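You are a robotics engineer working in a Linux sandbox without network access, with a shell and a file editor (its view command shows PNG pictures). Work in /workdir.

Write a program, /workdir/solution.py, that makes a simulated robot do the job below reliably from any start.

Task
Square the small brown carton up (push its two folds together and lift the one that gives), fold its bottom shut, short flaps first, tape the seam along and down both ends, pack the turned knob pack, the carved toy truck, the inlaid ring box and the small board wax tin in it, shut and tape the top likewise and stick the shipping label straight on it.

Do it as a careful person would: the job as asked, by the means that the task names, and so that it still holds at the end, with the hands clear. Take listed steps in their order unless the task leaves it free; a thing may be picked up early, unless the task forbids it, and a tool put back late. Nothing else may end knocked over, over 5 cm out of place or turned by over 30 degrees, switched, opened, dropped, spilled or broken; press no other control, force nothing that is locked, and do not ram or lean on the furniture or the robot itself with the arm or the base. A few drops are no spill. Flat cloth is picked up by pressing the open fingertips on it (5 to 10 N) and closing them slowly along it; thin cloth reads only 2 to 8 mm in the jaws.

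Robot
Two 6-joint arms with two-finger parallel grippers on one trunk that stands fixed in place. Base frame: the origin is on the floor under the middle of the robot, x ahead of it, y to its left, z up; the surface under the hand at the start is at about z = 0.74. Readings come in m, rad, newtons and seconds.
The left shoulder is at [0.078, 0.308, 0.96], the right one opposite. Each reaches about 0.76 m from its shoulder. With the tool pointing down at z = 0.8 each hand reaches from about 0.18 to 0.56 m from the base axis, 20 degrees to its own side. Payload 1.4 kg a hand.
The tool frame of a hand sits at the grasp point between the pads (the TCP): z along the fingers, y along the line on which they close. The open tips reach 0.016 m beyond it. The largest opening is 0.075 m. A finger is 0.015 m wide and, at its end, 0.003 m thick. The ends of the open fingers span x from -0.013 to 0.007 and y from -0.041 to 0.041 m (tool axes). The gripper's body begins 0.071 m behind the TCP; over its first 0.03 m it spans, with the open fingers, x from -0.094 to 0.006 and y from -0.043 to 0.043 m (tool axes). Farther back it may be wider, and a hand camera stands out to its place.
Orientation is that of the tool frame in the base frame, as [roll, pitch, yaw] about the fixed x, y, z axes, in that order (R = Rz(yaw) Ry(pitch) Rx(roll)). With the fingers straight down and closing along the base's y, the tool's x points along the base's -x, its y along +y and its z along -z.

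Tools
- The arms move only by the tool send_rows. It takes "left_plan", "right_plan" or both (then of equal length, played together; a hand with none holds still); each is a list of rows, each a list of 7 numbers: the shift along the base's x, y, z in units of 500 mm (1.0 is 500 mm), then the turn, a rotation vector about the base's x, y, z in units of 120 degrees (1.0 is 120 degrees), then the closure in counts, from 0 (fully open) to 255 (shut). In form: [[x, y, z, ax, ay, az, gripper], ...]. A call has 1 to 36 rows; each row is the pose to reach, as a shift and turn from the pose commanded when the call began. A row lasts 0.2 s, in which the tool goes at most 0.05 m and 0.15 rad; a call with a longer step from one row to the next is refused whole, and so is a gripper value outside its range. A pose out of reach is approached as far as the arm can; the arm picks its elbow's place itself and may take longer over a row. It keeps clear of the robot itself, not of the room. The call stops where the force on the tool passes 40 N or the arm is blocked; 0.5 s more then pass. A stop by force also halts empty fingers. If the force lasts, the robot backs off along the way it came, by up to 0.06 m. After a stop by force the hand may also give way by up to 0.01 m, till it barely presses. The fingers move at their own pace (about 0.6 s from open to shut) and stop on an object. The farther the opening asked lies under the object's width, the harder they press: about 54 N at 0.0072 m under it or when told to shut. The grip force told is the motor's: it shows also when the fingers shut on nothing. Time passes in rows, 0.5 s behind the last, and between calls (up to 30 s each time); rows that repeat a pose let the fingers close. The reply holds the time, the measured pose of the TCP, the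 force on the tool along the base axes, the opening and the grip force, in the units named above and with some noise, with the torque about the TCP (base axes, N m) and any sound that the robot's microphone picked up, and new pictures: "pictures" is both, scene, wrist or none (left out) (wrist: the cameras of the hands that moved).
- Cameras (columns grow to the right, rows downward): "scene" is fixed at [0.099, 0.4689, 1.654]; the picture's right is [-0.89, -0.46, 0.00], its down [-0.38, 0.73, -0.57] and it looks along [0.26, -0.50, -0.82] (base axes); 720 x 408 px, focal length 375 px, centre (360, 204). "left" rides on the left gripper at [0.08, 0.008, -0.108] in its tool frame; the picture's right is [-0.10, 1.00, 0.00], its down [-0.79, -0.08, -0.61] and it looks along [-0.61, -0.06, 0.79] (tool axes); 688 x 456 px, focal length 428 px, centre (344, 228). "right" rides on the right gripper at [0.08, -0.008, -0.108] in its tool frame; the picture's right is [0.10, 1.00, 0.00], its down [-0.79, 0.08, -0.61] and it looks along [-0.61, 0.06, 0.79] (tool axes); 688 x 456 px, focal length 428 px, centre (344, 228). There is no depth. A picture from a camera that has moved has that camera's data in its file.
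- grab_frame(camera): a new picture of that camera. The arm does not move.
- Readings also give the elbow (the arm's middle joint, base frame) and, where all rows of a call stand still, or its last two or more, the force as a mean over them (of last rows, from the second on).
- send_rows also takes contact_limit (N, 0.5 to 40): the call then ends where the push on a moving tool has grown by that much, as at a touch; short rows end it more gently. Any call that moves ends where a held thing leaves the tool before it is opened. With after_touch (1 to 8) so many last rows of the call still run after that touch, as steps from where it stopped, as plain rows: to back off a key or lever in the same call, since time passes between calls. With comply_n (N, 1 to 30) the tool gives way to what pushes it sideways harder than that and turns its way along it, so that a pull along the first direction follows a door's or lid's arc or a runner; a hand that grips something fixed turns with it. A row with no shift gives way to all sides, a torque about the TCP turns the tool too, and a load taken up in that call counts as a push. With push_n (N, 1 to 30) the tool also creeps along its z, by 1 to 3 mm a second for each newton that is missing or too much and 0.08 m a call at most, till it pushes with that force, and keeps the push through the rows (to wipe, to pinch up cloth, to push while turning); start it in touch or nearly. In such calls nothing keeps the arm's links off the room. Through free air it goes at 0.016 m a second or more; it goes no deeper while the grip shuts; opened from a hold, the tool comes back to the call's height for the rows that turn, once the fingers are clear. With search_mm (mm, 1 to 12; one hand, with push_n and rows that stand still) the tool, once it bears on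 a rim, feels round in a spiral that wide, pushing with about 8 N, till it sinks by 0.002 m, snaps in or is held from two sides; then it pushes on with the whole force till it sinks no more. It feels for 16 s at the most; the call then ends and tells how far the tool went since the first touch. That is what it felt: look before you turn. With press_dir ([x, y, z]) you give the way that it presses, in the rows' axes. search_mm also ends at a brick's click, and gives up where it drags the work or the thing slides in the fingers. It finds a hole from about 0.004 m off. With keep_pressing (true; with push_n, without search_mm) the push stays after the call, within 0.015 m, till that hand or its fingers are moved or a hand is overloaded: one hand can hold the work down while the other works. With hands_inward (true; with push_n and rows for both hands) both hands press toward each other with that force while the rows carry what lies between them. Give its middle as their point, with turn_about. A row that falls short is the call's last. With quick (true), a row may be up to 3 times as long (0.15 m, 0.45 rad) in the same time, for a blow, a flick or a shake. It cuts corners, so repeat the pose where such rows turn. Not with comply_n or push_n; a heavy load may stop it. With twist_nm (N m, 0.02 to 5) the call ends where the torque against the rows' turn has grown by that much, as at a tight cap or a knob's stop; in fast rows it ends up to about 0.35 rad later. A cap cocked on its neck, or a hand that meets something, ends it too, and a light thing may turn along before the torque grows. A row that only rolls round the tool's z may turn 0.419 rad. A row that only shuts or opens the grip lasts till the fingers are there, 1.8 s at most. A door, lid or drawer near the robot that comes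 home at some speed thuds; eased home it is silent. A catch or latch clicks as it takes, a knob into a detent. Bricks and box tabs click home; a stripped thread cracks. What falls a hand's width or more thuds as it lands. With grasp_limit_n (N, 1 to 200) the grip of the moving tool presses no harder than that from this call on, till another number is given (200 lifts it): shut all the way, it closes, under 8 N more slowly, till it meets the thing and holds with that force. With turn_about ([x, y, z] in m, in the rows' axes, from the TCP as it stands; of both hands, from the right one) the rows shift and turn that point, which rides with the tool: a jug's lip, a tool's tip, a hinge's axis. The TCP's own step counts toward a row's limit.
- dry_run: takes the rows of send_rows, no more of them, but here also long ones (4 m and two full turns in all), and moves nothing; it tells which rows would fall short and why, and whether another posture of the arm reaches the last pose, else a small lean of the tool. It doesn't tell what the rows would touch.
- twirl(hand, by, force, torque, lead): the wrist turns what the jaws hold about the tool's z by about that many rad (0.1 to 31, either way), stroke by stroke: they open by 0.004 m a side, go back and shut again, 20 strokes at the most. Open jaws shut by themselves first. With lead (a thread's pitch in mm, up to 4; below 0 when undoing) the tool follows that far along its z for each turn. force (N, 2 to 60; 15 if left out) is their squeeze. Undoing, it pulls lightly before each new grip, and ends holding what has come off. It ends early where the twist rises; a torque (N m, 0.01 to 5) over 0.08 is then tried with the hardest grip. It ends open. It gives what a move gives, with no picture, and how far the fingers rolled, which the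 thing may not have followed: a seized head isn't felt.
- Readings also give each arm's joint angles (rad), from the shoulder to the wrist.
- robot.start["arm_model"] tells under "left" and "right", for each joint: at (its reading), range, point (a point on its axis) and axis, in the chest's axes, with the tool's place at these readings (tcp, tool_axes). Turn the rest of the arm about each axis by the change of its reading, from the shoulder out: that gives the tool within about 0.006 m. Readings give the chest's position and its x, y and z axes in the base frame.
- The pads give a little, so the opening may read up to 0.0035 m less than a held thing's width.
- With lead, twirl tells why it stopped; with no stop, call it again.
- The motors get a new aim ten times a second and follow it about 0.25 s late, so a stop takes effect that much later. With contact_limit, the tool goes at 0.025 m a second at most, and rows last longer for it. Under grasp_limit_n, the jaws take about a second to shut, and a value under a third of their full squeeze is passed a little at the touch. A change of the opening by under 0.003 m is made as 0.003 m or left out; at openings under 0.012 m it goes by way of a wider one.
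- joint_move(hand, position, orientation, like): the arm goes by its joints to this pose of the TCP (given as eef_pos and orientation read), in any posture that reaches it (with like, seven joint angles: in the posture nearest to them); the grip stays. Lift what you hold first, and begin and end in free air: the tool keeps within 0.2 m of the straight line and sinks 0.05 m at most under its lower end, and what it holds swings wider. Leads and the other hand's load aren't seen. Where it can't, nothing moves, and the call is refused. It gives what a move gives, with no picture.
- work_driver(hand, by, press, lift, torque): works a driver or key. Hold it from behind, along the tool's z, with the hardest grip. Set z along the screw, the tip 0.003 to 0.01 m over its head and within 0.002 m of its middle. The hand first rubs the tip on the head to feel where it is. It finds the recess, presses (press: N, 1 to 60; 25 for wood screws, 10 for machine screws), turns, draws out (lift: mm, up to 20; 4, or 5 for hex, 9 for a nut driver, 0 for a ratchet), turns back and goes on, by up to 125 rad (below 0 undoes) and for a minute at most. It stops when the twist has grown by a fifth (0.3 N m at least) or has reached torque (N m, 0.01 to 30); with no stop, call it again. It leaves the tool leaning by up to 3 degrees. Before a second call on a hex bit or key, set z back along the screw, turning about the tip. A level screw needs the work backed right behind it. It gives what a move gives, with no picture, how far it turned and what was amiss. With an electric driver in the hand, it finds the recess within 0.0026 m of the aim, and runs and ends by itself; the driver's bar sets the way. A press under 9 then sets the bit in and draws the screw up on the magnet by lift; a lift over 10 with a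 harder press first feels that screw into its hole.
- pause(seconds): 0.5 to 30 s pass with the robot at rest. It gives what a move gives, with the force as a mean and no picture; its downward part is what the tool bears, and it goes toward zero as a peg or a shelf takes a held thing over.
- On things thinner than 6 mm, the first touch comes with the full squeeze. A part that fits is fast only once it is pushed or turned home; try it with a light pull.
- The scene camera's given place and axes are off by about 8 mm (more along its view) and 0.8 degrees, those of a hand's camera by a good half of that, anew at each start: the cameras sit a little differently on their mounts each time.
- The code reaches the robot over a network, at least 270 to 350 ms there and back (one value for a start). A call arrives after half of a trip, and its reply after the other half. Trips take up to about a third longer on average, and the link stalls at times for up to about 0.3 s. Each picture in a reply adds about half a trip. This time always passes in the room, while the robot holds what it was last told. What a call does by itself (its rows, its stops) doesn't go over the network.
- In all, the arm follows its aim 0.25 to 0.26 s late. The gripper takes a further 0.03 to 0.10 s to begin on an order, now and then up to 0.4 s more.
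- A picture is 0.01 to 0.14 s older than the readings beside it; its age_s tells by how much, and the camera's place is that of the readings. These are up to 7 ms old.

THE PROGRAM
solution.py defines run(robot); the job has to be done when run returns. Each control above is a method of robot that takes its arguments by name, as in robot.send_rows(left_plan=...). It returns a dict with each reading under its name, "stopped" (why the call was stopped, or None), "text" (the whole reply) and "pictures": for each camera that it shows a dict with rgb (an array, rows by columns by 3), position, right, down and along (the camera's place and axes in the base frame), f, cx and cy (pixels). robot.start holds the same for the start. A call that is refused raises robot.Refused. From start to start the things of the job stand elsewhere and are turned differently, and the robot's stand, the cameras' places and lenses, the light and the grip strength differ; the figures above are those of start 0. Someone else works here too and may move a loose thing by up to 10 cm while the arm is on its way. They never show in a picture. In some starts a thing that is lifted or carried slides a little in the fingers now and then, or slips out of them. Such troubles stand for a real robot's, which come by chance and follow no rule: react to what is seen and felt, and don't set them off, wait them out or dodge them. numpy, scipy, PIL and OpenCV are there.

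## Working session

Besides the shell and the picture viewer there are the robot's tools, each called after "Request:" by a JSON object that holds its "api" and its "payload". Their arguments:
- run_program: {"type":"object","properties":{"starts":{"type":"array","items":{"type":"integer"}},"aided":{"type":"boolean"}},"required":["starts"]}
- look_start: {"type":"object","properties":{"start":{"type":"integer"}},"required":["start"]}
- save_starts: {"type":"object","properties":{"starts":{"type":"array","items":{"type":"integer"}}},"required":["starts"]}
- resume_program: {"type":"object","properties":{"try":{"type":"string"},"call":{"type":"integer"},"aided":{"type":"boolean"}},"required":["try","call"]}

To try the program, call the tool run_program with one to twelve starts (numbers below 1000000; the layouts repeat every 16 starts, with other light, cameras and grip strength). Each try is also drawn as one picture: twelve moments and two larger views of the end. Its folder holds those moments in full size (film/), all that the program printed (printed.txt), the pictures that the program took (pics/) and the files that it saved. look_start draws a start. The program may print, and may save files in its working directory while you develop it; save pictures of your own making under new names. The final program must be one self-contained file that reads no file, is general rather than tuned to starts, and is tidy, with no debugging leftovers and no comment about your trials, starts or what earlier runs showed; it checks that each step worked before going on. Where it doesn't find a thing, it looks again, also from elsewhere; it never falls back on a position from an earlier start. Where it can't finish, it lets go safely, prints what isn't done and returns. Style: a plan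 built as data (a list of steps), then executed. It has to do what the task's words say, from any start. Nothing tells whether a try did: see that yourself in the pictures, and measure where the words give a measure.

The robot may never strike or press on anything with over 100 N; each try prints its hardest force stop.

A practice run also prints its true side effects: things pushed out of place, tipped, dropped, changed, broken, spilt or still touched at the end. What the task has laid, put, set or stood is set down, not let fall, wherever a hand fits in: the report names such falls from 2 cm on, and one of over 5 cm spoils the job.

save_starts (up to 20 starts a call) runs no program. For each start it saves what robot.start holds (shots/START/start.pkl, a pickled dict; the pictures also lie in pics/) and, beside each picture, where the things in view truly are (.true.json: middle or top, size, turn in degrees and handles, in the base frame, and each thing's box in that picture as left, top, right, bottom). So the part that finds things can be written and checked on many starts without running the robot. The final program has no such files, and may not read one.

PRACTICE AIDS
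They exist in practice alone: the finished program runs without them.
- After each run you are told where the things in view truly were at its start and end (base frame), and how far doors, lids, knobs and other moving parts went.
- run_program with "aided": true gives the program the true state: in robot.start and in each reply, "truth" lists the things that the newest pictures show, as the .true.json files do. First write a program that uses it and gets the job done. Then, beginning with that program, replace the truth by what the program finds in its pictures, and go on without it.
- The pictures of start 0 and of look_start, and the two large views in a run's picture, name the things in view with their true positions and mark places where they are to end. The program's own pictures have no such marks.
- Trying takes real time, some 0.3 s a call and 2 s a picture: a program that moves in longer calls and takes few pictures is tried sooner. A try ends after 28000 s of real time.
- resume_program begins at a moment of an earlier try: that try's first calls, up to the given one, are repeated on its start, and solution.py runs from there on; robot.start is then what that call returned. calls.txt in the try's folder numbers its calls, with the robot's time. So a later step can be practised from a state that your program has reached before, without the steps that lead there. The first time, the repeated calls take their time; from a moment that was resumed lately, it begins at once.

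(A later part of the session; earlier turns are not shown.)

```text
truly, at the start (base frame, m): turned knob pack middle [0.512, 0.284, 0.758], turned 112.0 degrees; small brown carton inside top [0.361, -0.237, 0.818], turned -1.0 degrees; carved toy truck middle [0.283, 0.239, 0.759], turned 55.0 degrees; inlaid ring box middle [0.346, 0.079, 0.759], turned -87.0 degrees; small board wax tin middle [0.411, 0.236, 0.755], turned -77.0 degrees; shipping label middle [0.503, 0.092, 0.815], turned -118.0 degrees; small brown carton left wall middle [0.327, -0.192, 0.748], turned to 2.0 degrees (shut 90.0, open 0.0); small brown carton left top flap middle [0.328, -0.107, 0.748], turned to 0.0 degrees (shut 90.0, open 0.0); small brown carton front top flap middle [0.363, -0.104, 0.742], turned to 0.0 degrees (shut 90.0, open 0.0); small brown carton left bottom flap middle [0.326, -0.277, 0.748], turned to 0.0 degrees (shut 90.0, open 0.0); small brown carton front bottom flap middle [0.361, -0.282, 0.742], turned to 0.0 degrees (shut 90.0, open 0.0); small brown carton back wall middle [0.512, -0.195, 0.751], turned to 178.0 degrees (shut 90.0, open 0.0); small brown carton back top flap middle [0.513, -0.106, 0.751], turned to 0.0 degrees (shut 90.0, open 0.0); small brown carton back bottom flap middle [0.511, -0.284, 0.751], turned to 0.0 degrees (shut 90.0, open 0.0); small brown carton right top flap middle [0.548, -0.11, 0.744], turned to -0.0 degrees (shut 90.0, open 0.0); label feeder middle [0.526, 0.08, 0.777], turned -118.0 degrees
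truly, at the end (base frame, m): small brown carton middle [0.476, -0.047, 0.792], turned -52.0 degrees; shipping label middle [0.413, -0.097, 0.845], turned -143.0 degrees; red tape gun middle [0.425, -0.504, 0.769], turned 13.0 degrees; small brown carton back wall middle [0.356, -0.144, 0.792], turned to 91.0 degrees (shut 90.0, open 0.0); small brown carton back top flap middle [0.387, -0.12, 0.843], turned to 90.2 degrees (shut 90.0, open 0.0); small brown carton right top flap middle [0.461, -0.154, 0.839], turned to 90.0 degrees (shut 90.0, open 0.0); small brown carton front top flap middle [0.446, -0.071, 0.843], turned to 90.3 degrees (shut 90.0, open 0.0); small brown carton left top flap middle [0.371, -0.037, 0.839], turned to 90.0 degrees (shut 90.0, open 0.0)
truly, parts that move: small brown carton left wall turns from 90 (shut) to 0 (open) degrees: 2 at the start, 2 to 135 on the way, 89 at the end; small brown carton left top flap turns from 90 (shut) to 0 (open) degrees: 0 at the start, 0 to 143.5 on the way, 90 at the end; small brown carton front top flap turns from 90 (shut) to 0 (open) degrees: 0 at the start, -13.4 to 90.4 on the way, 90.3 at the end; small brown carton left bottom flap turns from 90 (shut) to 0 (open) degrees: 0 at the start, 0 to 138.3 on the way, 89.7 at the end; small brown carton front bottom flap turns from 90 (shut) to 0 (open) degrees: 0 at the start, -3.4 to 90.4 on the way, 90 at the end; small brown carton back wall turns from 90 (shut) to 0 (open) degrees: 178 at the start, 45 to 178 on the way, 91 at the end; small brown carton back top flap turns from 90 (shut) to 0 (open) degrees: 0 at the start, -5.4 to 90.4 on the way, 90.2 at the end; small brown carton back bottom flap turns from 90 (shut) to 0 (open) degrees: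 0 at the start, -11.5 to 90.4 on the way, 90 at the end
done

start 29: the program ran to its end; ended at 891 s after 315 calls; force stops 0; side effects: none; picture: runs/099_start29/film.png
truly, at the start (base frame, m): small brown carton middle [0.418, -0.194, 0.742], turned -73.0 degrees; turned knob pack middle [0.492, 0.197, 0.758], turned -53.0 degrees; small brown carton inside top [0.375, -0.207, 0.818], turned -73.0 degrees; carved toy truck middle [0.309, 0.204, 0.759], turned 162.0 degrees; inlaid ring box middle [0.356, 0.04, 0.759], turned 169.0 degrees; small board wax tin middle [0.272, 0.062, 0.755], turned 69.0 degrees; shipping label middle [0.509, 0.012, 0.815], turned -59.0 degrees; small brown carton left bottom flap middle [0.326, -0.185, 0.748], turned to 0.0 degrees (shut 90.0, open 0.0); label feeder middle [0.531, 0.025, 0.777], turned -59.0 degrees; small brown carton front bottom flap middle [0.333, -0.22, 0.742], turned to 0.0 degrees (shut 90.0, open 0.0); small brown carton left wall middle [0.408, -0.161, 0.748], turned to 2.0 degrees (shut 90.0, open 0.0); small brown carton back bottom flap middle [0.376, -0.364, 0.751], turned to 0.0 degrees (shut 90.0, open 0.0); small brown carton back wall middle [0.461, -0.338, 0.751], turned to 178.0 degrees (shut 90.0, open 0.0); small brown carton left top flap middle [0.489, -0.136, 0.748], turned to 0.0 degrees (shut 90.0, open 0.0); small brown carton front top flap middle [0.503, -0.169, 0.742], turned to 0.0 degrees (shut 90.0, open 0.0); small brown carton back top flap middle [0.546, -0.312, 0.751], turned to 0.0 degrees (shut 90.0, open 0.0)
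truly, at the end (base frame, m): small brown carton middle [0.403, -0.133, 0.742], turned -67.0 degrees; turned knob pack middle [0.492, 0.197, 0.758], turned -53.0 degrees; small brown carton inside top [0.362, -0.15, 0.818], turned -67.0 degrees; carved toy truck middle [0.309, 0.204, 0.759], turned 162.0 degrees; inlaid ring box middle [0.354, 0.111, 0.759], turned 169.0 degrees; small board wax tin middle [0.272, 0.062, 0.755], turned 69.0 degrees; shipping label middle [0.509, 0.012, 0.815], turned -59.0 degrees; small brown carton back bottom flap middle [0.377, -0.303, 0.774], turned to 1.3 degrees (shut 90.0, open 0.0); small brown carton right bottom flap middle [0.395, -0.336, 0.756], turned to -0.5 degrees (shut 90.0, open 0.0); small brown carton back wall middle [0.459, -0.269, 0.775], turned to 168.7 degrees (shut 90.0, open 0.0); red tape gun middle [0.408, -0.633, 0.769], turned -18.0 degrees; small brown carton front bottom flap middle [0.321, -0.167, 0.742], turned to 1.1 degrees (shut 90.0, open 0.0); small brown carton left bottom flap middle [0.31, -0.132, 0.76], turned to -0.3 degrees (shut 90.0, open 0.0); small brown carton back top flap middle [0.541, -0.235, 0.775], turned to 0.0 degrees (shut 90.0, open 0.0); small brown carton left wall middle [0.389, -0.099, 0.76], turned to 11.3 degrees (shut 90.0, open 0.0)
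truly, parts that move: small brown carton left bottom flap turns from 90 (shut) to 0 (open) degrees: 0 at the start, -0.3 to 0.1 on the way, -0.3 at the end; small brown carton front bottom flap turns from 90 (shut) to 0 (open) degrees: 0 at the start, -0.1 to 1.1 on the way, 1.1 at the end; small brown carton left wall turns from 90 (shut) to 0 (open) degrees: 2 at the start, 2 to 28.4 on the way, 11.3 at the end; small brown carton back bottom flap turns from 90 (shut) to 0 (open) degrees: 0 at the start, 0 to 1.3 on the way, 1.3 at the end; small brown carton back wall turns from 90 (shut) to 0 (open) degrees: 178 at the start, 151.6 to 178 on the way, 168.7 at the end; small brown carton left top flap turns from 90 (shut) to 0 (open) degrees: 0 at the start, 0 to 0 on the way, 0 at the end; small brown carton front top flap turns from 90 (shut) to 0 (open) degrees: 0 at the start, 0 to 0.7 on the way, 0.7 at the end; small brown carton back top flap turns from 90 (shut) to 0 (open) degrees: 0 at the start, 0 to 0 on the way, 0 at the end
FAILED 3 stand it bottom up #315: the carton is not to be seen as it should be

start 30: the program ran to its end; ended at 2130 s after 855 calls; force stops 1, the hardest at 40 N; side effects: none; picture: runs/099_start30/film.png
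truly, at the start (base frame, m): small brown carton middle [0.316, -0.078, 0.742], turned -58.0 degrees; turned knob pack middle [0.352, 0.357, 0.758], turned 138.0 degrees; small brown carton inside top [0.278, -0.102, 0.818], turned -58.0 degrees; inlaid ring box middle [0.36, 0.177, 0.759], turned 94.0 degrees; small board wax tin middle [0.265, 0.121, 0.755], turned 78.0 degrees; shipping label middle [0.498, 0.173, 0.815], turned -102.0 degrees; small brown carton left wall middle [0.298, -0.048, 0.748], turned to 2.0 degrees (shut 90.0, open 0.0); small brown carton left bottom flap middle [0.226, -0.093, 0.748], turned to 0.0 degrees (shut 90.0, open 0.0); small brown carton left top flap middle [0.37, -0.004, 0.748], turned to 0.0 degrees (shut 90.0, open 0.0); small brown carton front bottom flap middle [0.241, -0.125, 0.742], turned to 0.0 degrees (shut 90.0, open 0.0); small brown carton front top flap middle [0.392, -0.032, 0.742], turned to 0.0 degrees (shut 90.0, open 0.0); small brown carton back wall middle [0.395, -0.206, 0.751], turned to 178.0 degrees (shut 90.0, open 0.0); small brown carton back bottom flap middle [0.32, -0.253, 0.751], turned to 0.0 degrees (shut 90.0, open 0.0); small brown carton back top flap middle [0.471, -0.159, 0.751], turned to 0.0 degrees (shut 90.0, open 0.0); small brown carton right wall middle [0.414, -0.236, 0.744], turned to 2.0 degrees (shut 90.0, open 0.0); small brown carton right bottom flap middle [0.341, -0.28, 0.744], turned to -0.0 degrees (shut 90.0, open 0.0)
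truly, at the end (base frame, m): shipping label middle [0.4, -0.084, 0.845], turned -134.0 degrees; red tape gun middle [0.366, -0.437, 0.769], turned -20.0 degrees; small brown carton back wall middle [0.349, -0.14, 0.792], turned to 90.1 degrees (shut 90.0, open 0.0); small brown carton back top flap middle [0.375, -0.112, 0.843], turned to 90.1 degrees (shut 90.0, open 0.0); label feeder middle [0.523, 0.167, 0.777], turned -102.0 degrees; small brown carton left top flap middle [0.348, -0.033, 0.839], turned to 90.0 degrees (shut 90.0, open 0.0); small brown carton front top flap middle [0.428, -0.055, 0.843], turned to 90.3 degrees (shut 90.0, open 0.0)
truly, parts that move: small brown carton left wall turns from 90 (shut) to 0 (open) degrees: 2 at the start, 2 to 135 on the way, 89.9 at the end; small brown carton left bottom flap turns from 90 (shut) to 0 (open) degrees: 0 at the start, 0 to 136.4 on the way, 89.7 at the end; small brown carton left top flap turns from 90 (shut) to 0 (open) degrees: 0 at the start, 0 to 143.5 on the way, 90 at the end; small brown carton front bottom flap turns from 90 (shut) to 0 (open) degrees: 0 at the start, -4.4 to 90.4 on the way, 90 at the end; small brown carton front top flap turns from 90 (shut) to 0 (open) degrees: 0 at the start, -11.4 to 90.3 on the way, 90.3 at the end; small brown carton back wall turns from 90 (shut) to 0 (open) degrees: 178 at the start, 45 to 178 on the way, 90.1 at the end; small brown carton back bottom flap turns from 90 (shut) to 0 (open) degrees: 0 at the start, -10.8 to 90.4 on the way, 90 at the end; small brown carton back top flap turns from 90 (shut) to 0 (open) degrees: 0 at the start, 0 to 90.4 on the way, 90.1 at the end
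done

start 31: the program ran to its end; ended at 1230 s after 514 calls; force stops 0; side effects: none; picture: runs/099_start31/film.png
truly, at the start (base frame, m): small brown carton middle [0.437, -0.09, 0.742], turned -100.0 degrees; turned knob pack middle [0.485, 0.25, 0.758], turned -161.0 degrees; small brown carton inside top [0.393, -0.082, 0.818], turned -100.0 degrees; carved toy truck middle [0.359, 0.179, 0.759], turned 120.0 degrees; inlaid ring box middle [0.45, 0.107, 0.759], turned -100.0 degrees; small board wax tin middle [0.312, 0.304, 0.755], turned 66.0 degrees; shipping label middle [0.597, 0.14, 0.815], turned -103.0 degrees; small brown carton left bottom flap middle [0.359, -0.041, 0.748], turned to 0.0 degrees (shut 90.0, open 0.0); small brown carton front bottom flap middle [0.35, -0.075, 0.742], turned to 0.0 degrees (shut 90.0, open 0.0); small brown carton back bottom flap middle [0.324, -0.222, 0.751], turned to 0.0 degrees (shut 90.0, open 0.0); small brown carton left wall middle [0.443, -0.055, 0.748], turned to 2.0 degrees (shut 90.0, open 0.0); small brown carton back wall middle [0.412, -0.237, 0.751], turned to 178.0 degrees (shut 90.0, open 0.0); small brown carton left top flap middle [0.527, -0.069, 0.748], turned to 0.0 degrees (shut 90.0, open 0.0); small brown carton front top flap middle [0.525, -0.105, 0.742], turned to 0.0 degrees (shut 90.0, open 0.0); label feeder middle [0.622, 0.134, 0.777], turned -103.0 degrees; small brown carton back top flap middle [0.499, -0.252, 0.751], turned to 0.0 degrees (shut 90.0, open 0.0)
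truly, at the end (base frame, m): small brown carton middle [0.345, -0.054, 0.895], turned -93.0 degrees; turned knob pack middle [0.485, 0.25, 0.758], turned -161.0 degrees; carved toy truck middle [0.359, 0.179, 0.759], turned 120.0 degrees; inlaid ring box middle [0.463, 0.153, 0.759], turned -100.0 degrees; small board wax tin middle [0.312, 0.304, 0.755], turned 66.0 degrees; shipping label middle [0.597, 0.14, 0.815], turned -103.0 degrees; small brown carton front top flap middle [0.257, -0.049, 0.895], turned to 0.2 degrees (shut 90.0, open 0.0); small brown carton right wall middle [0.338, -0.169, 0.818], turned to 87.5 degrees (shut 90.0, open 0.0); small brown carton right top flap middle [0.254, -0.164, 0.819], turned to -0.0 degrees (shut 90.0, open 0.0); small brown carton left top flap middle [0.267, 0.059, 0.818], turned to 1.2 degrees (shut 90.0, open 0.0); small brown carton front bottom flap middle [0.396, -0.057, 0.857], turned to 90.3 degrees (shut 90.0, open 0.0); small brown carton left wall middle [0.352, 0.055, 0.818], turned to 87.5 degrees (shut 90.0, open 0.0); small brown carton back top flap middle [0.256, -0.055, 0.742], turned to 0.8 degrees (shut 90.0, open 0.0); small brown carton back wall middle [0.345, -0.06, 0.742], turned to 92.5 degrees (shut 90.0, open 0.0); red tape gun middle [0.609, -0.479, 0.769], turned 118.0 degrees
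truly, parts that move: small brown carton left bottom flap turns from 90 (shut) to 0 (open) degrees: 0 at the start, 0 to 145.7 on the way, 90 at the end; small brown carton front bottom flap turns from 90 (shut) to 0 (open) degrees: 0 at the start, -2.5 to 90.4 on the way, 90.3 at the end; small brown carton back bottom flap turns from 90 (shut) to 0 (open) degrees: 0 at the start, -11.8 to 90.4 on the way, 90.3 at the end; small brown carton left wall turns from 90 (shut) to 0 (open) degrees: 2 at the start, 2 to 135 on the way, 87.5 at the end; small brown carton back wall turns from 90 (shut) to 0 (open) degrees: 178 at the start, 45 to 178 on the way, 92.5 at the end; small brown carton left top flap turns from 90 (shut) to 0 (open) degrees: 0 at the start, 0 to 1.8 on the way, 1.2 at the end; small brown carton front top flap turns from 90 (shut) to 0 (open) degrees: 0 at the start, 0 to 1.7 on the way, 0.2 at the end; small brown carton back top flap turns from 90 (shut) to 0 (open) degrees: 0 at the start, 0 to 1.8 on the way, 0.8 at the end
FAILED 8 stand it on its bottom #512: there is no way to move the gun

start 32: the program ran to its end; ended at 1844 s after 759 calls; force stops 1, the hardest at 40 N; side effects: none; picture: runs/099_start32/film.png
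truly, at the start (base frame, m): small brown carton middle [0.506, -0.221, 0.742], turned -89.0 degrees; turned knob pack middle [0.447, 0.208, 0.758], turned -175.0 degrees; small brown carton inside top [0.461, -0.222, 0.818], turned -89.0 degrees; carved toy truck middle [0.492, 0.017, 0.759], turned 97.0 degrees; inlaid ring box middle [0.363, -0.055, 0.759], turned -13.0 degrees; small board wax tin middle [0.323, 0.085, 0.755], turned -37.0 degrees; shipping label middle [0.594, 0.043, 0.815], turned -102.0 degrees; small brown carton left bottom flap middle [0.42, -0.188, 0.748], turned to 0.0 degrees (shut 90.0, open 0.0); small brown carton front bottom flap middle [0.417, -0.223, 0.742], turned to 0.0 degrees (shut 90.0, open 0.0); small brown carton left wall middle [0.505, -0.186, 0.748], turned to 2.0 degrees (shut 90.0, open 0.0); small brown carton back bottom flap middle [0.42, -0.373, 0.751], turned to 0.0 degrees (shut 90.0, open 0.0); small brown carton back wall middle [0.509, -0.371, 0.751], turned to 178.0 degrees (shut 90.0, open 0.0); small brown carton left top flap middle [0.59, -0.184, 0.748], turned to 0.0 degrees (shut 90.0, open 0.0); small brown carton front top flap middle [0.595, -0.219, 0.742], turned to 0.0 degrees (shut 90.0, open 0.0); small brown carton back top flap middle [0.598, -0.369, 0.751], turned to 0.0 degrees (shut 90.0, open 0.0); label feeder middle [0.619, 0.038, 0.777], turned -102.0 degrees
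truly, at the end (base frame, m): shipping label middle [0.4, -0.086, 0.845], turned -136.0 degrees; red tape gun middle [0.487, -0.605, 0.769], turned 17.0 degrees; small brown carton back wall middle [0.352, -0.138, 0.792], turned to 91.1 degrees (shut 90.0, open 0.0); small brown carton back top flap middle [0.379, -0.112, 0.843], turned to 90.2 degrees (shut 90.0, open 0.0); small brown carton right top flap middle [0.457, -0.137, 0.839], turned to 90.0 degrees (shut 90.0, open 0.0)
truly, parts that move: small brown carton left bottom flap turns from 90 (shut) to 0 (open) degrees: 0 at the start, 0 to 147.9 on the way, 89.7 at the end; small brown carton front bottom flap turns from 90 (shut) to 0 (open) degrees: 0 at the start, -2.2 to 90.4 on the way, 90 at the end; small brown carton left wall turns from 90 (shut) to 0 (open) degrees: 2 at the start, 2 to 135 on the way, 88.9 at the end; small brown carton back bottom flap turns from 90 (shut) to 0 (open) degrees: 0 at the start, -15.1 to 90.4 on the way, 90 at the end; small brown carton back wall turns from 90 (shut) to 0 (open) degrees: 178 at the start, 45 to 178 on the way, 91.1 at the end; small brown carton left top flap turns from 90 (shut) to 0 (open) degrees: 0 at the start, 0 to 139.2 on the way, 90 at the end; small brown carton front top flap turns from 90 (shut) to 0 (open) degrees: 0 at the start, -12.2 to 90.4 on the way, 90.3 at the end; small brown carton back top flap turns from 90 (shut) to 0 (open) degrees: 0 at the start, 0 to 90.4 on the way, 90.2 at the end
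done

start 35: the program ran to its end; ended at 1327 s after 490 calls; force stops 0; side effects: none; picture: runs/099_start35/film.png
truly, at the start (base frame, m): turned knob pack middle [0.52, 0.119, 0.758], turned -159.0 degrees; small brown carton inside top [0.262, -0.26, 0.818], turned -66.0 degrees; carved toy truck middle [0.278, -0.017, 0.759], turned 30.0 degrees; inlaid ring box middle [0.394, 0.002, 0.759], turned -19.0 degrees; small board wax tin middle [0.284, 0.165, 0.755], turned -17.0 degrees; shipping label middle [0.488, -0.011, 0.815], turned -88.0 degrees; small brown carton left wall middle [0.288, -0.209, 0.748], turned to 2.0 degrees (shut 90.0, open 0.0); small brown carton left top flap middle [0.365, -0.174, 0.748], turned to 0.0 degrees (shut 90.0, open 0.0); small brown carton front top flap middle [0.383, -0.205, 0.742], turned to 0.0 degrees (shut 90.0, open 0.0); small brown carton left bottom flap middle [0.21, -0.244, 0.748], turned to 0.0 degrees (shut 90.0, open 0.0); small brown carton front bottom flap middle [0.221, -0.278, 0.742], turned to 0.0 degrees (shut 90.0, open 0.0); small brown carton back wall middle [0.364, -0.378, 0.751], turned to 178.0 degrees (shut 90.0, open 0.0); small brown carton back top flap middle [0.445, -0.341, 0.751], turned to 0.0 degrees (shut 90.0, open 0.0); small brown carton back bottom flap middle [0.283, -0.414, 0.751], turned to 0.0 degrees (shut 90.0, open 0.0); label feeder middle [0.514, -0.01, 0.777], turned -88.0 degrees; carton leaflet middle [0.665, -0.323, 0.873], turned -87.0 degrees
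truly, at the end (base frame, m): small brown carton middle [0.378, -0.223, 0.745], turned -25.0 degrees; turned knob pack middle [0.52, 0.119, 0.758], turned -159.0 degrees; carved toy truck middle [0.294, 0.022, 0.759], turned -13.0 degrees; inlaid ring box middle [0.394, 0.006, 0.759], turned -22.0 degrees; small board wax tin middle [0.284, 0.165, 0.755], turned -17.0 degrees; shipping label middle [0.488, -0.011, 0.815], turned -88.0 degrees; small brown carton back bottom flap middle [0.396, -0.319, 0.898], turned to -9.0 degrees (shut 90.0, open 0.0); small brown carton left bottom flap middle [0.283, -0.265, 0.816], turned to 25.2 degrees (shut 90.0, open 0.0); small brown carton right bottom flap middle [0.458, -0.344, 0.827], turned to 27.1 degrees (shut 90.0, open 0.0); small brown carton back wall middle [0.433, -0.239, 0.887], turned to 112.4 degrees (shut 90.0, open 0.0); small brown carton front bottom flap middle [0.341, -0.303, 0.745], turned to -8.1 degrees (shut 90.0, open 0.0); small brown carton left wall middle [0.304, -0.184, 0.817], turned to 67.6 degrees (shut 90.0, open 0.0); small brown carton right wall middle [0.507, -0.278, 0.816], turned to 67.6 degrees (shut 90.0, open 0.0); red tape gun middle [0.356, -0.7, 0.769], turned -20.0 degrees; small brown carton back top flap middle [0.47, -0.159, 0.883], turned to -1.2 degrees (shut 90.0, open 0.0); small brown carton left top flap middle [0.339, -0.107, 0.812], turned to -0.3 degrees (shut 90.0, open 0.0)
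truly, parts that move: small brown carton left wall turns from 90 (shut) to 0 (open) degrees: 2 at the start, 2 to 131.6 on the way, 67.6 at the end; small brown carton left top flap turns from 90 (shut) to 0 (open) degrees: 0 at the start, -0.4 to 1.3 on the way, -0.3 at the end; small brown carton front top flap turns from 90 (shut) to 0 (open) degrees: 0 at the start, 0 to 8.7 on the way, 2.7 at the end; small brown carton left bottom flap turns from 90 (shut) to 0 (open) degrees: 0 at the start, 0 to 47.6 on the way, 25.2 at the end; small brown carton front bottom flap turns from 90 (shut) to 0 (open) degrees: 0 at the start, -18.5 to 0.1 on the way, -8.1 at the end; small brown carton back wall turns from 90 (shut) to 0 (open) degrees: 178 at the start, 48.4 to 178 on the way, 112.4 at the end; small brown carton back top flap turns from 90 (shut) to 0 (open) degrees: 0 at the start, -6.1 to 0 on the way, -1.2 at the end; small brown carton back bottom flap turns from 90 (shut) to 0 (open) degrees: 0 at the start, -20.2 to 0 on the way, -9 at the end
FAILED 4 fold the short bottom flaps #490: the carton is not to be seen as it should be

start 36: the program ran to its end; ended at 1823 s after 751 calls; force stops 1, the hardest at 40 N; side effects: none; picture: runs/099_start36/film.png
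truly, at the start (base frame, m): turned knob pack middle [0.507, 0.102, 0.758], turned 6.0 degrees; small brown carton inside top [0.513, -0.194, 0.818], turned -120.0 degrees; carved toy truck middle [0.375, 0.083, 0.759], turned -32.0 degrees; inlaid ring box middle [0.643, 0.096, 0.759], turned 84.0 degrees; small board wax tin middle [0.384, -0.074, 0.755], turned 106.0 degrees; shipping label middle [0.706, -0.079, 0.815], turned -91.0 degrees; small brown carton back bottom flap middle [0.399, -0.301, 0.751], turned to 0.0 degrees (shut 90.0, open 0.0); small brown carton front bottom flap middle [0.475, -0.172, 0.742], turned to 0.0 degrees (shut 90.0, open 0.0); small brown carton left bottom flap middle [0.496, -0.143, 0.748], turned to 0.0 degrees (shut 90.0, open 0.0); small brown carton back wall middle [0.475, -0.346, 0.751], turned to 178.0 degrees (shut 90.0, open 0.0); small brown carton left wall middle [0.569, -0.186, 0.748], turned to 2.0 degrees (shut 90.0, open 0.0); small brown carton back top flap middle [0.552, -0.391, 0.751], turned to 0.0 degrees (shut 90.0, open 0.0); small brown carton front top flap middle [0.628, -0.261, 0.742], turned to 0.0 degrees (shut 90.0, open 0.0); small brown carton left top flap middle [0.642, -0.229, 0.748], turned to 0.0 degrees (shut 90.0, open 0.0)
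truly, at the end (base frame, m): small brown carton middle [0.47, -0.041, 0.792], turned -44.0 degrees; turned knob pack middle [0.422, -0.079, 0.764], turned -45.0 degrees; small brown carton inside top [0.417, -0.097, 0.748], turned -44.0 degrees; carved toy truck middle [0.374, 0.067, 0.759], turned -21.0 degrees; inlaid ring box middle [0.629, 0.137, 0.759], turned 39.0 degrees; small board wax tin middle [0.426, 0.219, 0.755], turned -159.0 degrees; shipping label middle [0.706, -0.079, 0.815], turned -91.0 degrees; small brown carton back top flap middle [0.368, -0.156, 0.881], turned to 0.1 degrees (shut 90.0, open 0.0); small brown carton left top flap middle [0.338, -0.022, 0.877], turned to 1.0 degrees (shut 90.0, open 0.0); small brown carton back wall middle [0.368, -0.156, 0.792], turned to 92.1 degrees (shut 90.0, open 0.0); small brown carton right top flap middle [0.5, -0.176, 0.877], turned to -0.0 degrees (shut 90.0, open 0.0); small brown carton front top flap middle [0.47, -0.041, 0.881], turned to -0.9 degrees (shut 90.0, open 0.0); small brown carton left wall middle [0.338, -0.021, 0.792], turned to 87.9 degrees (shut 90.0, open 0.0); small brown carton back bottom flap middle [0.394, -0.128, 0.742], turned to 90.1 degrees (shut 90.0, open 0.0); small brown carton left bottom flap middle [0.366, -0.047, 0.746], turned to 89.9 degrees (shut 90.0, open 0.0); small brown carton right wall middle [0.5, -0.176, 0.792], turned to 87.9 degrees (shut 90.0, open 0.0)
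truly, parts that move: small brown carton back bottom flap turns from 90 (shut) to 0 (open) degrees: 0 at the start, -9.6 to 90.4 on the way, 90.1 at the end; small brown carton front bottom flap turns from 90 (shut) to 0 (open) degrees: 0 at the start, -1.6 to 90.4 on the way, 90.2 at the end; small brown carton left bottom flap turns from 90 (shut) to 0 (open) degrees: 0 at the start, 0 to 142.6 on the way, 89.9 at the end; small brown carton back wall turns from 90 (shut) to 0 (open) degrees: 178 at the start, 45 to 178 on the way, 92.1 at the end; small brown carton left wall turns from 90 (shut) to 0 (open) degrees: 2 at the start, 2 to 135 on the way, 87.9 at the end; small brown carton back top flap turns from 90 (shut) to 0 (open) degrees: 0 at the start, -0.7 to 2.7 on the way, 0.1 at the end; small brown carton front top flap turns from 90 (shut) to 0 (open) degrees: 0 at the start, -14.3 to 7.9 on the way, -0.9 at the end; small brown carton left top flap turns from 90 (shut) to 0 (open) degrees: 0 at the start, 0 to 1.3 on the way, 1 at the end
FAILED 10 pack the toy truck #751: there is no way to move the toy truck

start 37: the program ran to its end; ended at 1674 s after 624 calls; force stops 0; side effects: none; picture: runs/099_start37/film.png
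truly, at the start (base frame, m): small brown carton middle [0.365, -0.21, 0.742], turned -100.0 degrees; turned knob pack middle [0.393, 0.264, 0.758], turned 19.0 degrees; small brown carton inside top [0.321, -0.202, 0.818], turned -100.0 degrees; carved toy truck middle [0.366, 0.133, 0.759], turned -175.0 degrees; inlaid ring box middle [0.39, -0.049, 0.759], turned 95.0 degrees; small board wax tin middle [0.306, 0.038, 0.755], turned 174.0 degrees; shipping label middle [0.52, 0.082, 0.815], turned -101.0 degrees; small brown carton front bottom flap middle [0.277, -0.195, 0.742], turned to 0.0 degrees (shut 90.0, open 0.0); small brown carton left bottom flap middle [0.287, -0.161, 0.748], turned to 0.0 degrees (shut 90.0, open 0.0); small brown carton left wall middle [0.371, -0.176, 0.748], turned to 2.0 degrees (shut 90.0, open 0.0); small brown carton back bottom flap middle [0.251, -0.342, 0.751], turned to 0.0 degrees (shut 90.0, open 0.0); small brown carton back wall middle [0.338, -0.358, 0.751], turned to 178.0 degrees (shut 90.0, open 0.0); label feeder middle [0.545, 0.077, 0.777], turned -101.0 degrees; small brown carton left top flap middle [0.455, -0.191, 0.748], turned to 0.0 degrees (shut 90.0, open 0.0); small brown carton front top flap middle [0.452, -0.226, 0.742], turned to 0.0 degrees (shut 90.0, open 0.0); small brown carton back top flap middle [0.426, -0.374, 0.751], turned to 0.0 degrees (shut 90.0, open 0.0)
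truly, at the end (base frame, m): small brown carton middle [0.455, -0.047, 0.792], turned -43.0 degrees; turned knob pack middle [0.434, -0.064, 0.764], turned -43.0 degrees; small brown carton inside top [0.402, -0.103, 0.748], turned -43.0 degrees; carved toy truck middle [0.406, -0.103, 0.764], turned -41.0 degrees; inlaid ring box middle [0.629, -0.071, 0.759], turned 4.0 degrees; small board wax tin middle [0.321, 0.221, 0.755], turned 173.0 degrees; shipping label middle [0.52, 0.082, 0.815], turned -101.0 degrees; small brown carton front top flap middle [0.457, -0.045, 0.881], turned to -4.8 degrees (shut 90.0, open 0.0); small brown carton back top flap middle [0.354, -0.163, 0.882], turned to 0.1 degrees (shut 90.0, open 0.0); small brown carton left top flap middle [0.326, -0.031, 0.877], turned to 5.5 degrees (shut 90.0, open 0.0); small brown carton back wall middle [0.354, -0.163, 0.793], turned to 92.6 degrees (shut 90.0, open 0.0); small brown carton right top flap middle [0.486, -0.182, 0.878], turned to -0.6 degrees (shut 90.0, open 0.0); small brown carton left wall middle [0.323, -0.029, 0.793], turned to 87.4 degrees (shut 90.0, open 0.0); small brown carton front bottom flap middle [0.428, -0.075, 0.742], turned to 90.0 degrees (shut 90.0, open 0.0); label feeder middle [0.545, 0.077, 0.777], turned -101.0 degrees; small brown carton back bottom flap middle [0.38, -0.136, 0.742], turned to 89.8 degrees (shut 90.0, open 0.0)
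truly, parts that move: small brown carton front bottom flap turns from 90 (shut) to 0 (open) degrees: 0 at the start, -3.7 to 90.3 on the way, 90 at the end; small brown carton left bottom flap turns from 90 (shut) to 0 (open) degrees: 0 at the start, 0 to 146.6 on the way, 89.7 at the end; small brown carton left wall turns from 90 (shut) to 0 (open) degrees: 2 at the start, 2 to 133.8 on the way, 87.4 at the end; small brown carton back bottom flap turns from 90 (shut) to 0 (open) degrees: 0 at the start, -17 to 90.4 on the way, 89.8 at the end; small brown carton back wall turns from 90 (shut) to 0 (open) degrees: 178 at the start, 46.2 to 178 on the way, 92.6 at the end; small brown carton left top flap turns from 90 (shut) to 0 (open) degrees: 0 at the start, 0 to 17.3 on the way, 5.5 at the end; small brown carton front top flap turns from 90 (shut) to 0 (open) degrees: 0 at the start, -20.3 to 2.2 on the way, -4.8 at the end; small brown carton back top flap turns from 90 (shut) to 0 (open) degrees: 0 at the start, -11 to 2.5 on the way, 0.1 at the end
FAILED 11 pack the ring box #624: the right hand finds no free way

start 41: the program ran to its end; ended at 2029 s after 838 calls; force stops 0; side effects: none; picture: runs/099_start41/film.png
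truly, at the start (base frame, m): small brown carton middle [0.464, -0.133, 0.742], turned -95.0 degrees; turned knob pack middle [0.32, 0.332, 0.758], turned -18.0 degrees; small brown carton inside top [0.419, -0.129, 0.818], turned -95.0 degrees; carved toy truck middle [0.323, 0.158, 0.759], turned -51.0 degrees; inlaid ring box middle [0.426, 0.146, 0.759], turned -104.0 degrees; small board wax tin middle [0.573, 0.262, 0.755], turned -50.0 degrees; shipping label middle [0.575, 0.106, 0.815], turned -115.0 degrees; small brown carton left bottom flap middle [0.382, -0.091, 0.748], turned to 0.0 degrees (shut 90.0, open 0.0); small brown carton front bottom flap middle [0.375, -0.125, 0.742], turned to 0.0 degrees (shut 90.0, open 0.0); small brown carton back bottom flap middle [0.361, -0.275, 0.751], turned to 0.0 degrees (shut 90.0, open 0.0); small brown carton left wall middle [0.467, -0.098, 0.748], turned to 2.0 degrees (shut 90.0, open 0.0); small brown carton back wall middle [0.45, -0.283, 0.751], turned to 178.0 degrees (shut 90.0, open 0.0); small brown carton left top flap middle [0.552, -0.106, 0.748], turned to 0.0 degrees (shut 90.0, open 0.0); small brown carton front top flap middle [0.552, -0.142, 0.742], turned to 0.0 degrees (shut 90.0, open 0.0); label feeder middle [0.599, 0.095, 0.777], turned -115.0 degrees; small brown carton back top flap middle [0.538, -0.291, 0.751], turned to 0.0 degrees (shut 90.0, open 0.0)
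truly, at the end (base frame, m): small brown carton middle [0.485, -0.025, 0.792], turned -45.0 degrees; turned knob pack middle [0.45, -0.052, 0.764], turned -46.0 degrees; small brown carton inside top [0.432, -0.08, 0.748], turned -45.0 degrees; carved toy truck middle [0.405, -0.098, 0.764], turned -38.0 degrees; inlaid ring box middle [0.435, -0.059, 0.801], turned 38.0 degrees; shipping label middle [0.575, 0.106, 0.815], turned -115.0 degrees; small brown carton back top flap middle [0.382, -0.139, 0.881], turned to 0.2 degrees (shut 90.0, open 0.0); small brown carton left top flap middle [0.379, -0.026, 0.857], turned to 61.3 degrees (shut 90.0, open 0.0); small brown carton left wall middle [0.354, -0.004, 0.792], turned to 87.4 degrees (shut 90.0, open 0.0); small brown carton right top flap middle [0.487, -0.136, 0.85], turned to 72.7 degrees (shut 90.0, open 0.0); small brown carton front top flap middle [0.485, -0.025, 0.881], turned to 0.4 degrees (shut 90.0, open 0.0); small brown carton back wall middle [0.382, -0.139, 0.792], turned to 92.6 degrees (shut 90.0, open 0.0); small brown carton left bottom flap middle [0.382, -0.029, 0.745], turned to 89.7 degrees (shut 90.0, open 0.0); small brown carton back bottom flap middle [0.409, -0.112, 0.742], turned to 90.0 degrees (shut 90.0, open 0.0); small brown carton right wall middle [0.514, -0.16, 0.792], turned to 87.4 degrees (shut 90.0, open 0.0); small brown carton front bottom flap middle [0.459, -0.052, 0.742], turned to 90.0 degrees (shut 90.0, open 0.0)
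truly, parts that move: small brown carton left bottom flap turns from 90 (shut) to 0 (open) degrees: 0 at the start, 0 to 155 on the way, 89.7 at the end; small brown carton front bottom flap turns from 90 (shut) to 0 (open) degrees: 0 at the start, -0.7 to 90.4 on the way, 90 at the end; small brown carton back bottom flap turns from 90 (shut) to 0 (open) degrees: 0 at the start, -10.4 to 90.3 on the way, 90 at the end; small brown carton left wall turns from 90 (shut) to 0 (open) degrees: 2 at the start, 2 to 135 on the way, 87.4 at the end; small brown carton back wall turns from 90 (shut) to 0 (open) degrees: 178 at the start, 45 to 178 on the way, 92.6 at the end; small brown carton left top flap turns from 90 (shut) to 0 (open) degrees: 0 at the start, 0 to 103.1 on the way, 61.3 at the end; small brown carton front top flap turns from 90 (shut) to 0 (open) degrees: 0 at the start, -10.9 to 1.5 on the way, 0.4 at the end; small brown carton back top flap turns from 90 (shut) to 0 (open) degrees: 0 at the start, -0.8 to 4.8 on the way, 0.2 at the end
FAILED 13 fold the short top flaps #838: a short flap does not stay folded
```

```bash
cd /workdir && ls && wc -l fin/*.py && ls runs | tail -15 && cat tools/b.sh && cat tools/lg.py
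```

```text
__pycache__
bak
fin
pics
runs
shots
solution.py
src
start0
tools
   206 fin/a_kin.py
   241 fin/b_bot.py
    84 fin/c_things.py
   266 fin/d_see.py
   169 fin/e_find.py
   365 fin/f_holds.py
   183 fin/g_job.py
   160 fin/h_carry.py
   156 fin/i_carton.py
   134 fin/j_seal.py
    93 fin/k_pack.py
    91 fin/l_label.py
    63 fin/z_plan.py
  2211 total
096_start23
097_start21
098_start21
099_start24
099_start26
099_start27
099_start28
099_start29
099_start30
099_start31
099_start32
099_start35
099_start36
099_start37
099_start41
#!/bin/bash
# b.sh FIRST LAST TRACE [resume run] [extra file]
cd /workdir; cat fin/*.py src/devtail.py $5 > solution.py; echo "FIRST, LAST, TRACE, RESUME = $1, $2, [$3], '$4'" >> solution.py; python3 -m py_compile solution.py
import sys,re
# lg.py RUN FROMSTEP TOSTEP: log with repeats collapsed
run,a,b=sys.argv[1],int(sys.argv[2]),int(sys.argv[3]);k=0
for l in open(f'/workdir/runs/{run}/log.txt'):
    l=l.rstrip('\n');m=re.match(r'(\d+) [a-z]',l)
    if a<=k<=b and 'heard: rip' not in l:
        if ';' in l:
            p=[x.strip() for x in l.split(';')];o=[]
            for x in p:
                if o and o[-1][0].split(']')[0]==x.split(']')[0]: o[-1][1]+=1
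                else: o.append([x,1])
            l='; '.join(x+(f' x{n}' if n>1 else '') for x,n in o)
        print(l[:int(sys.argv[4]) if len(sys.argv)>4 else 1500])
    if m: k=int(m.group(1))+1
```

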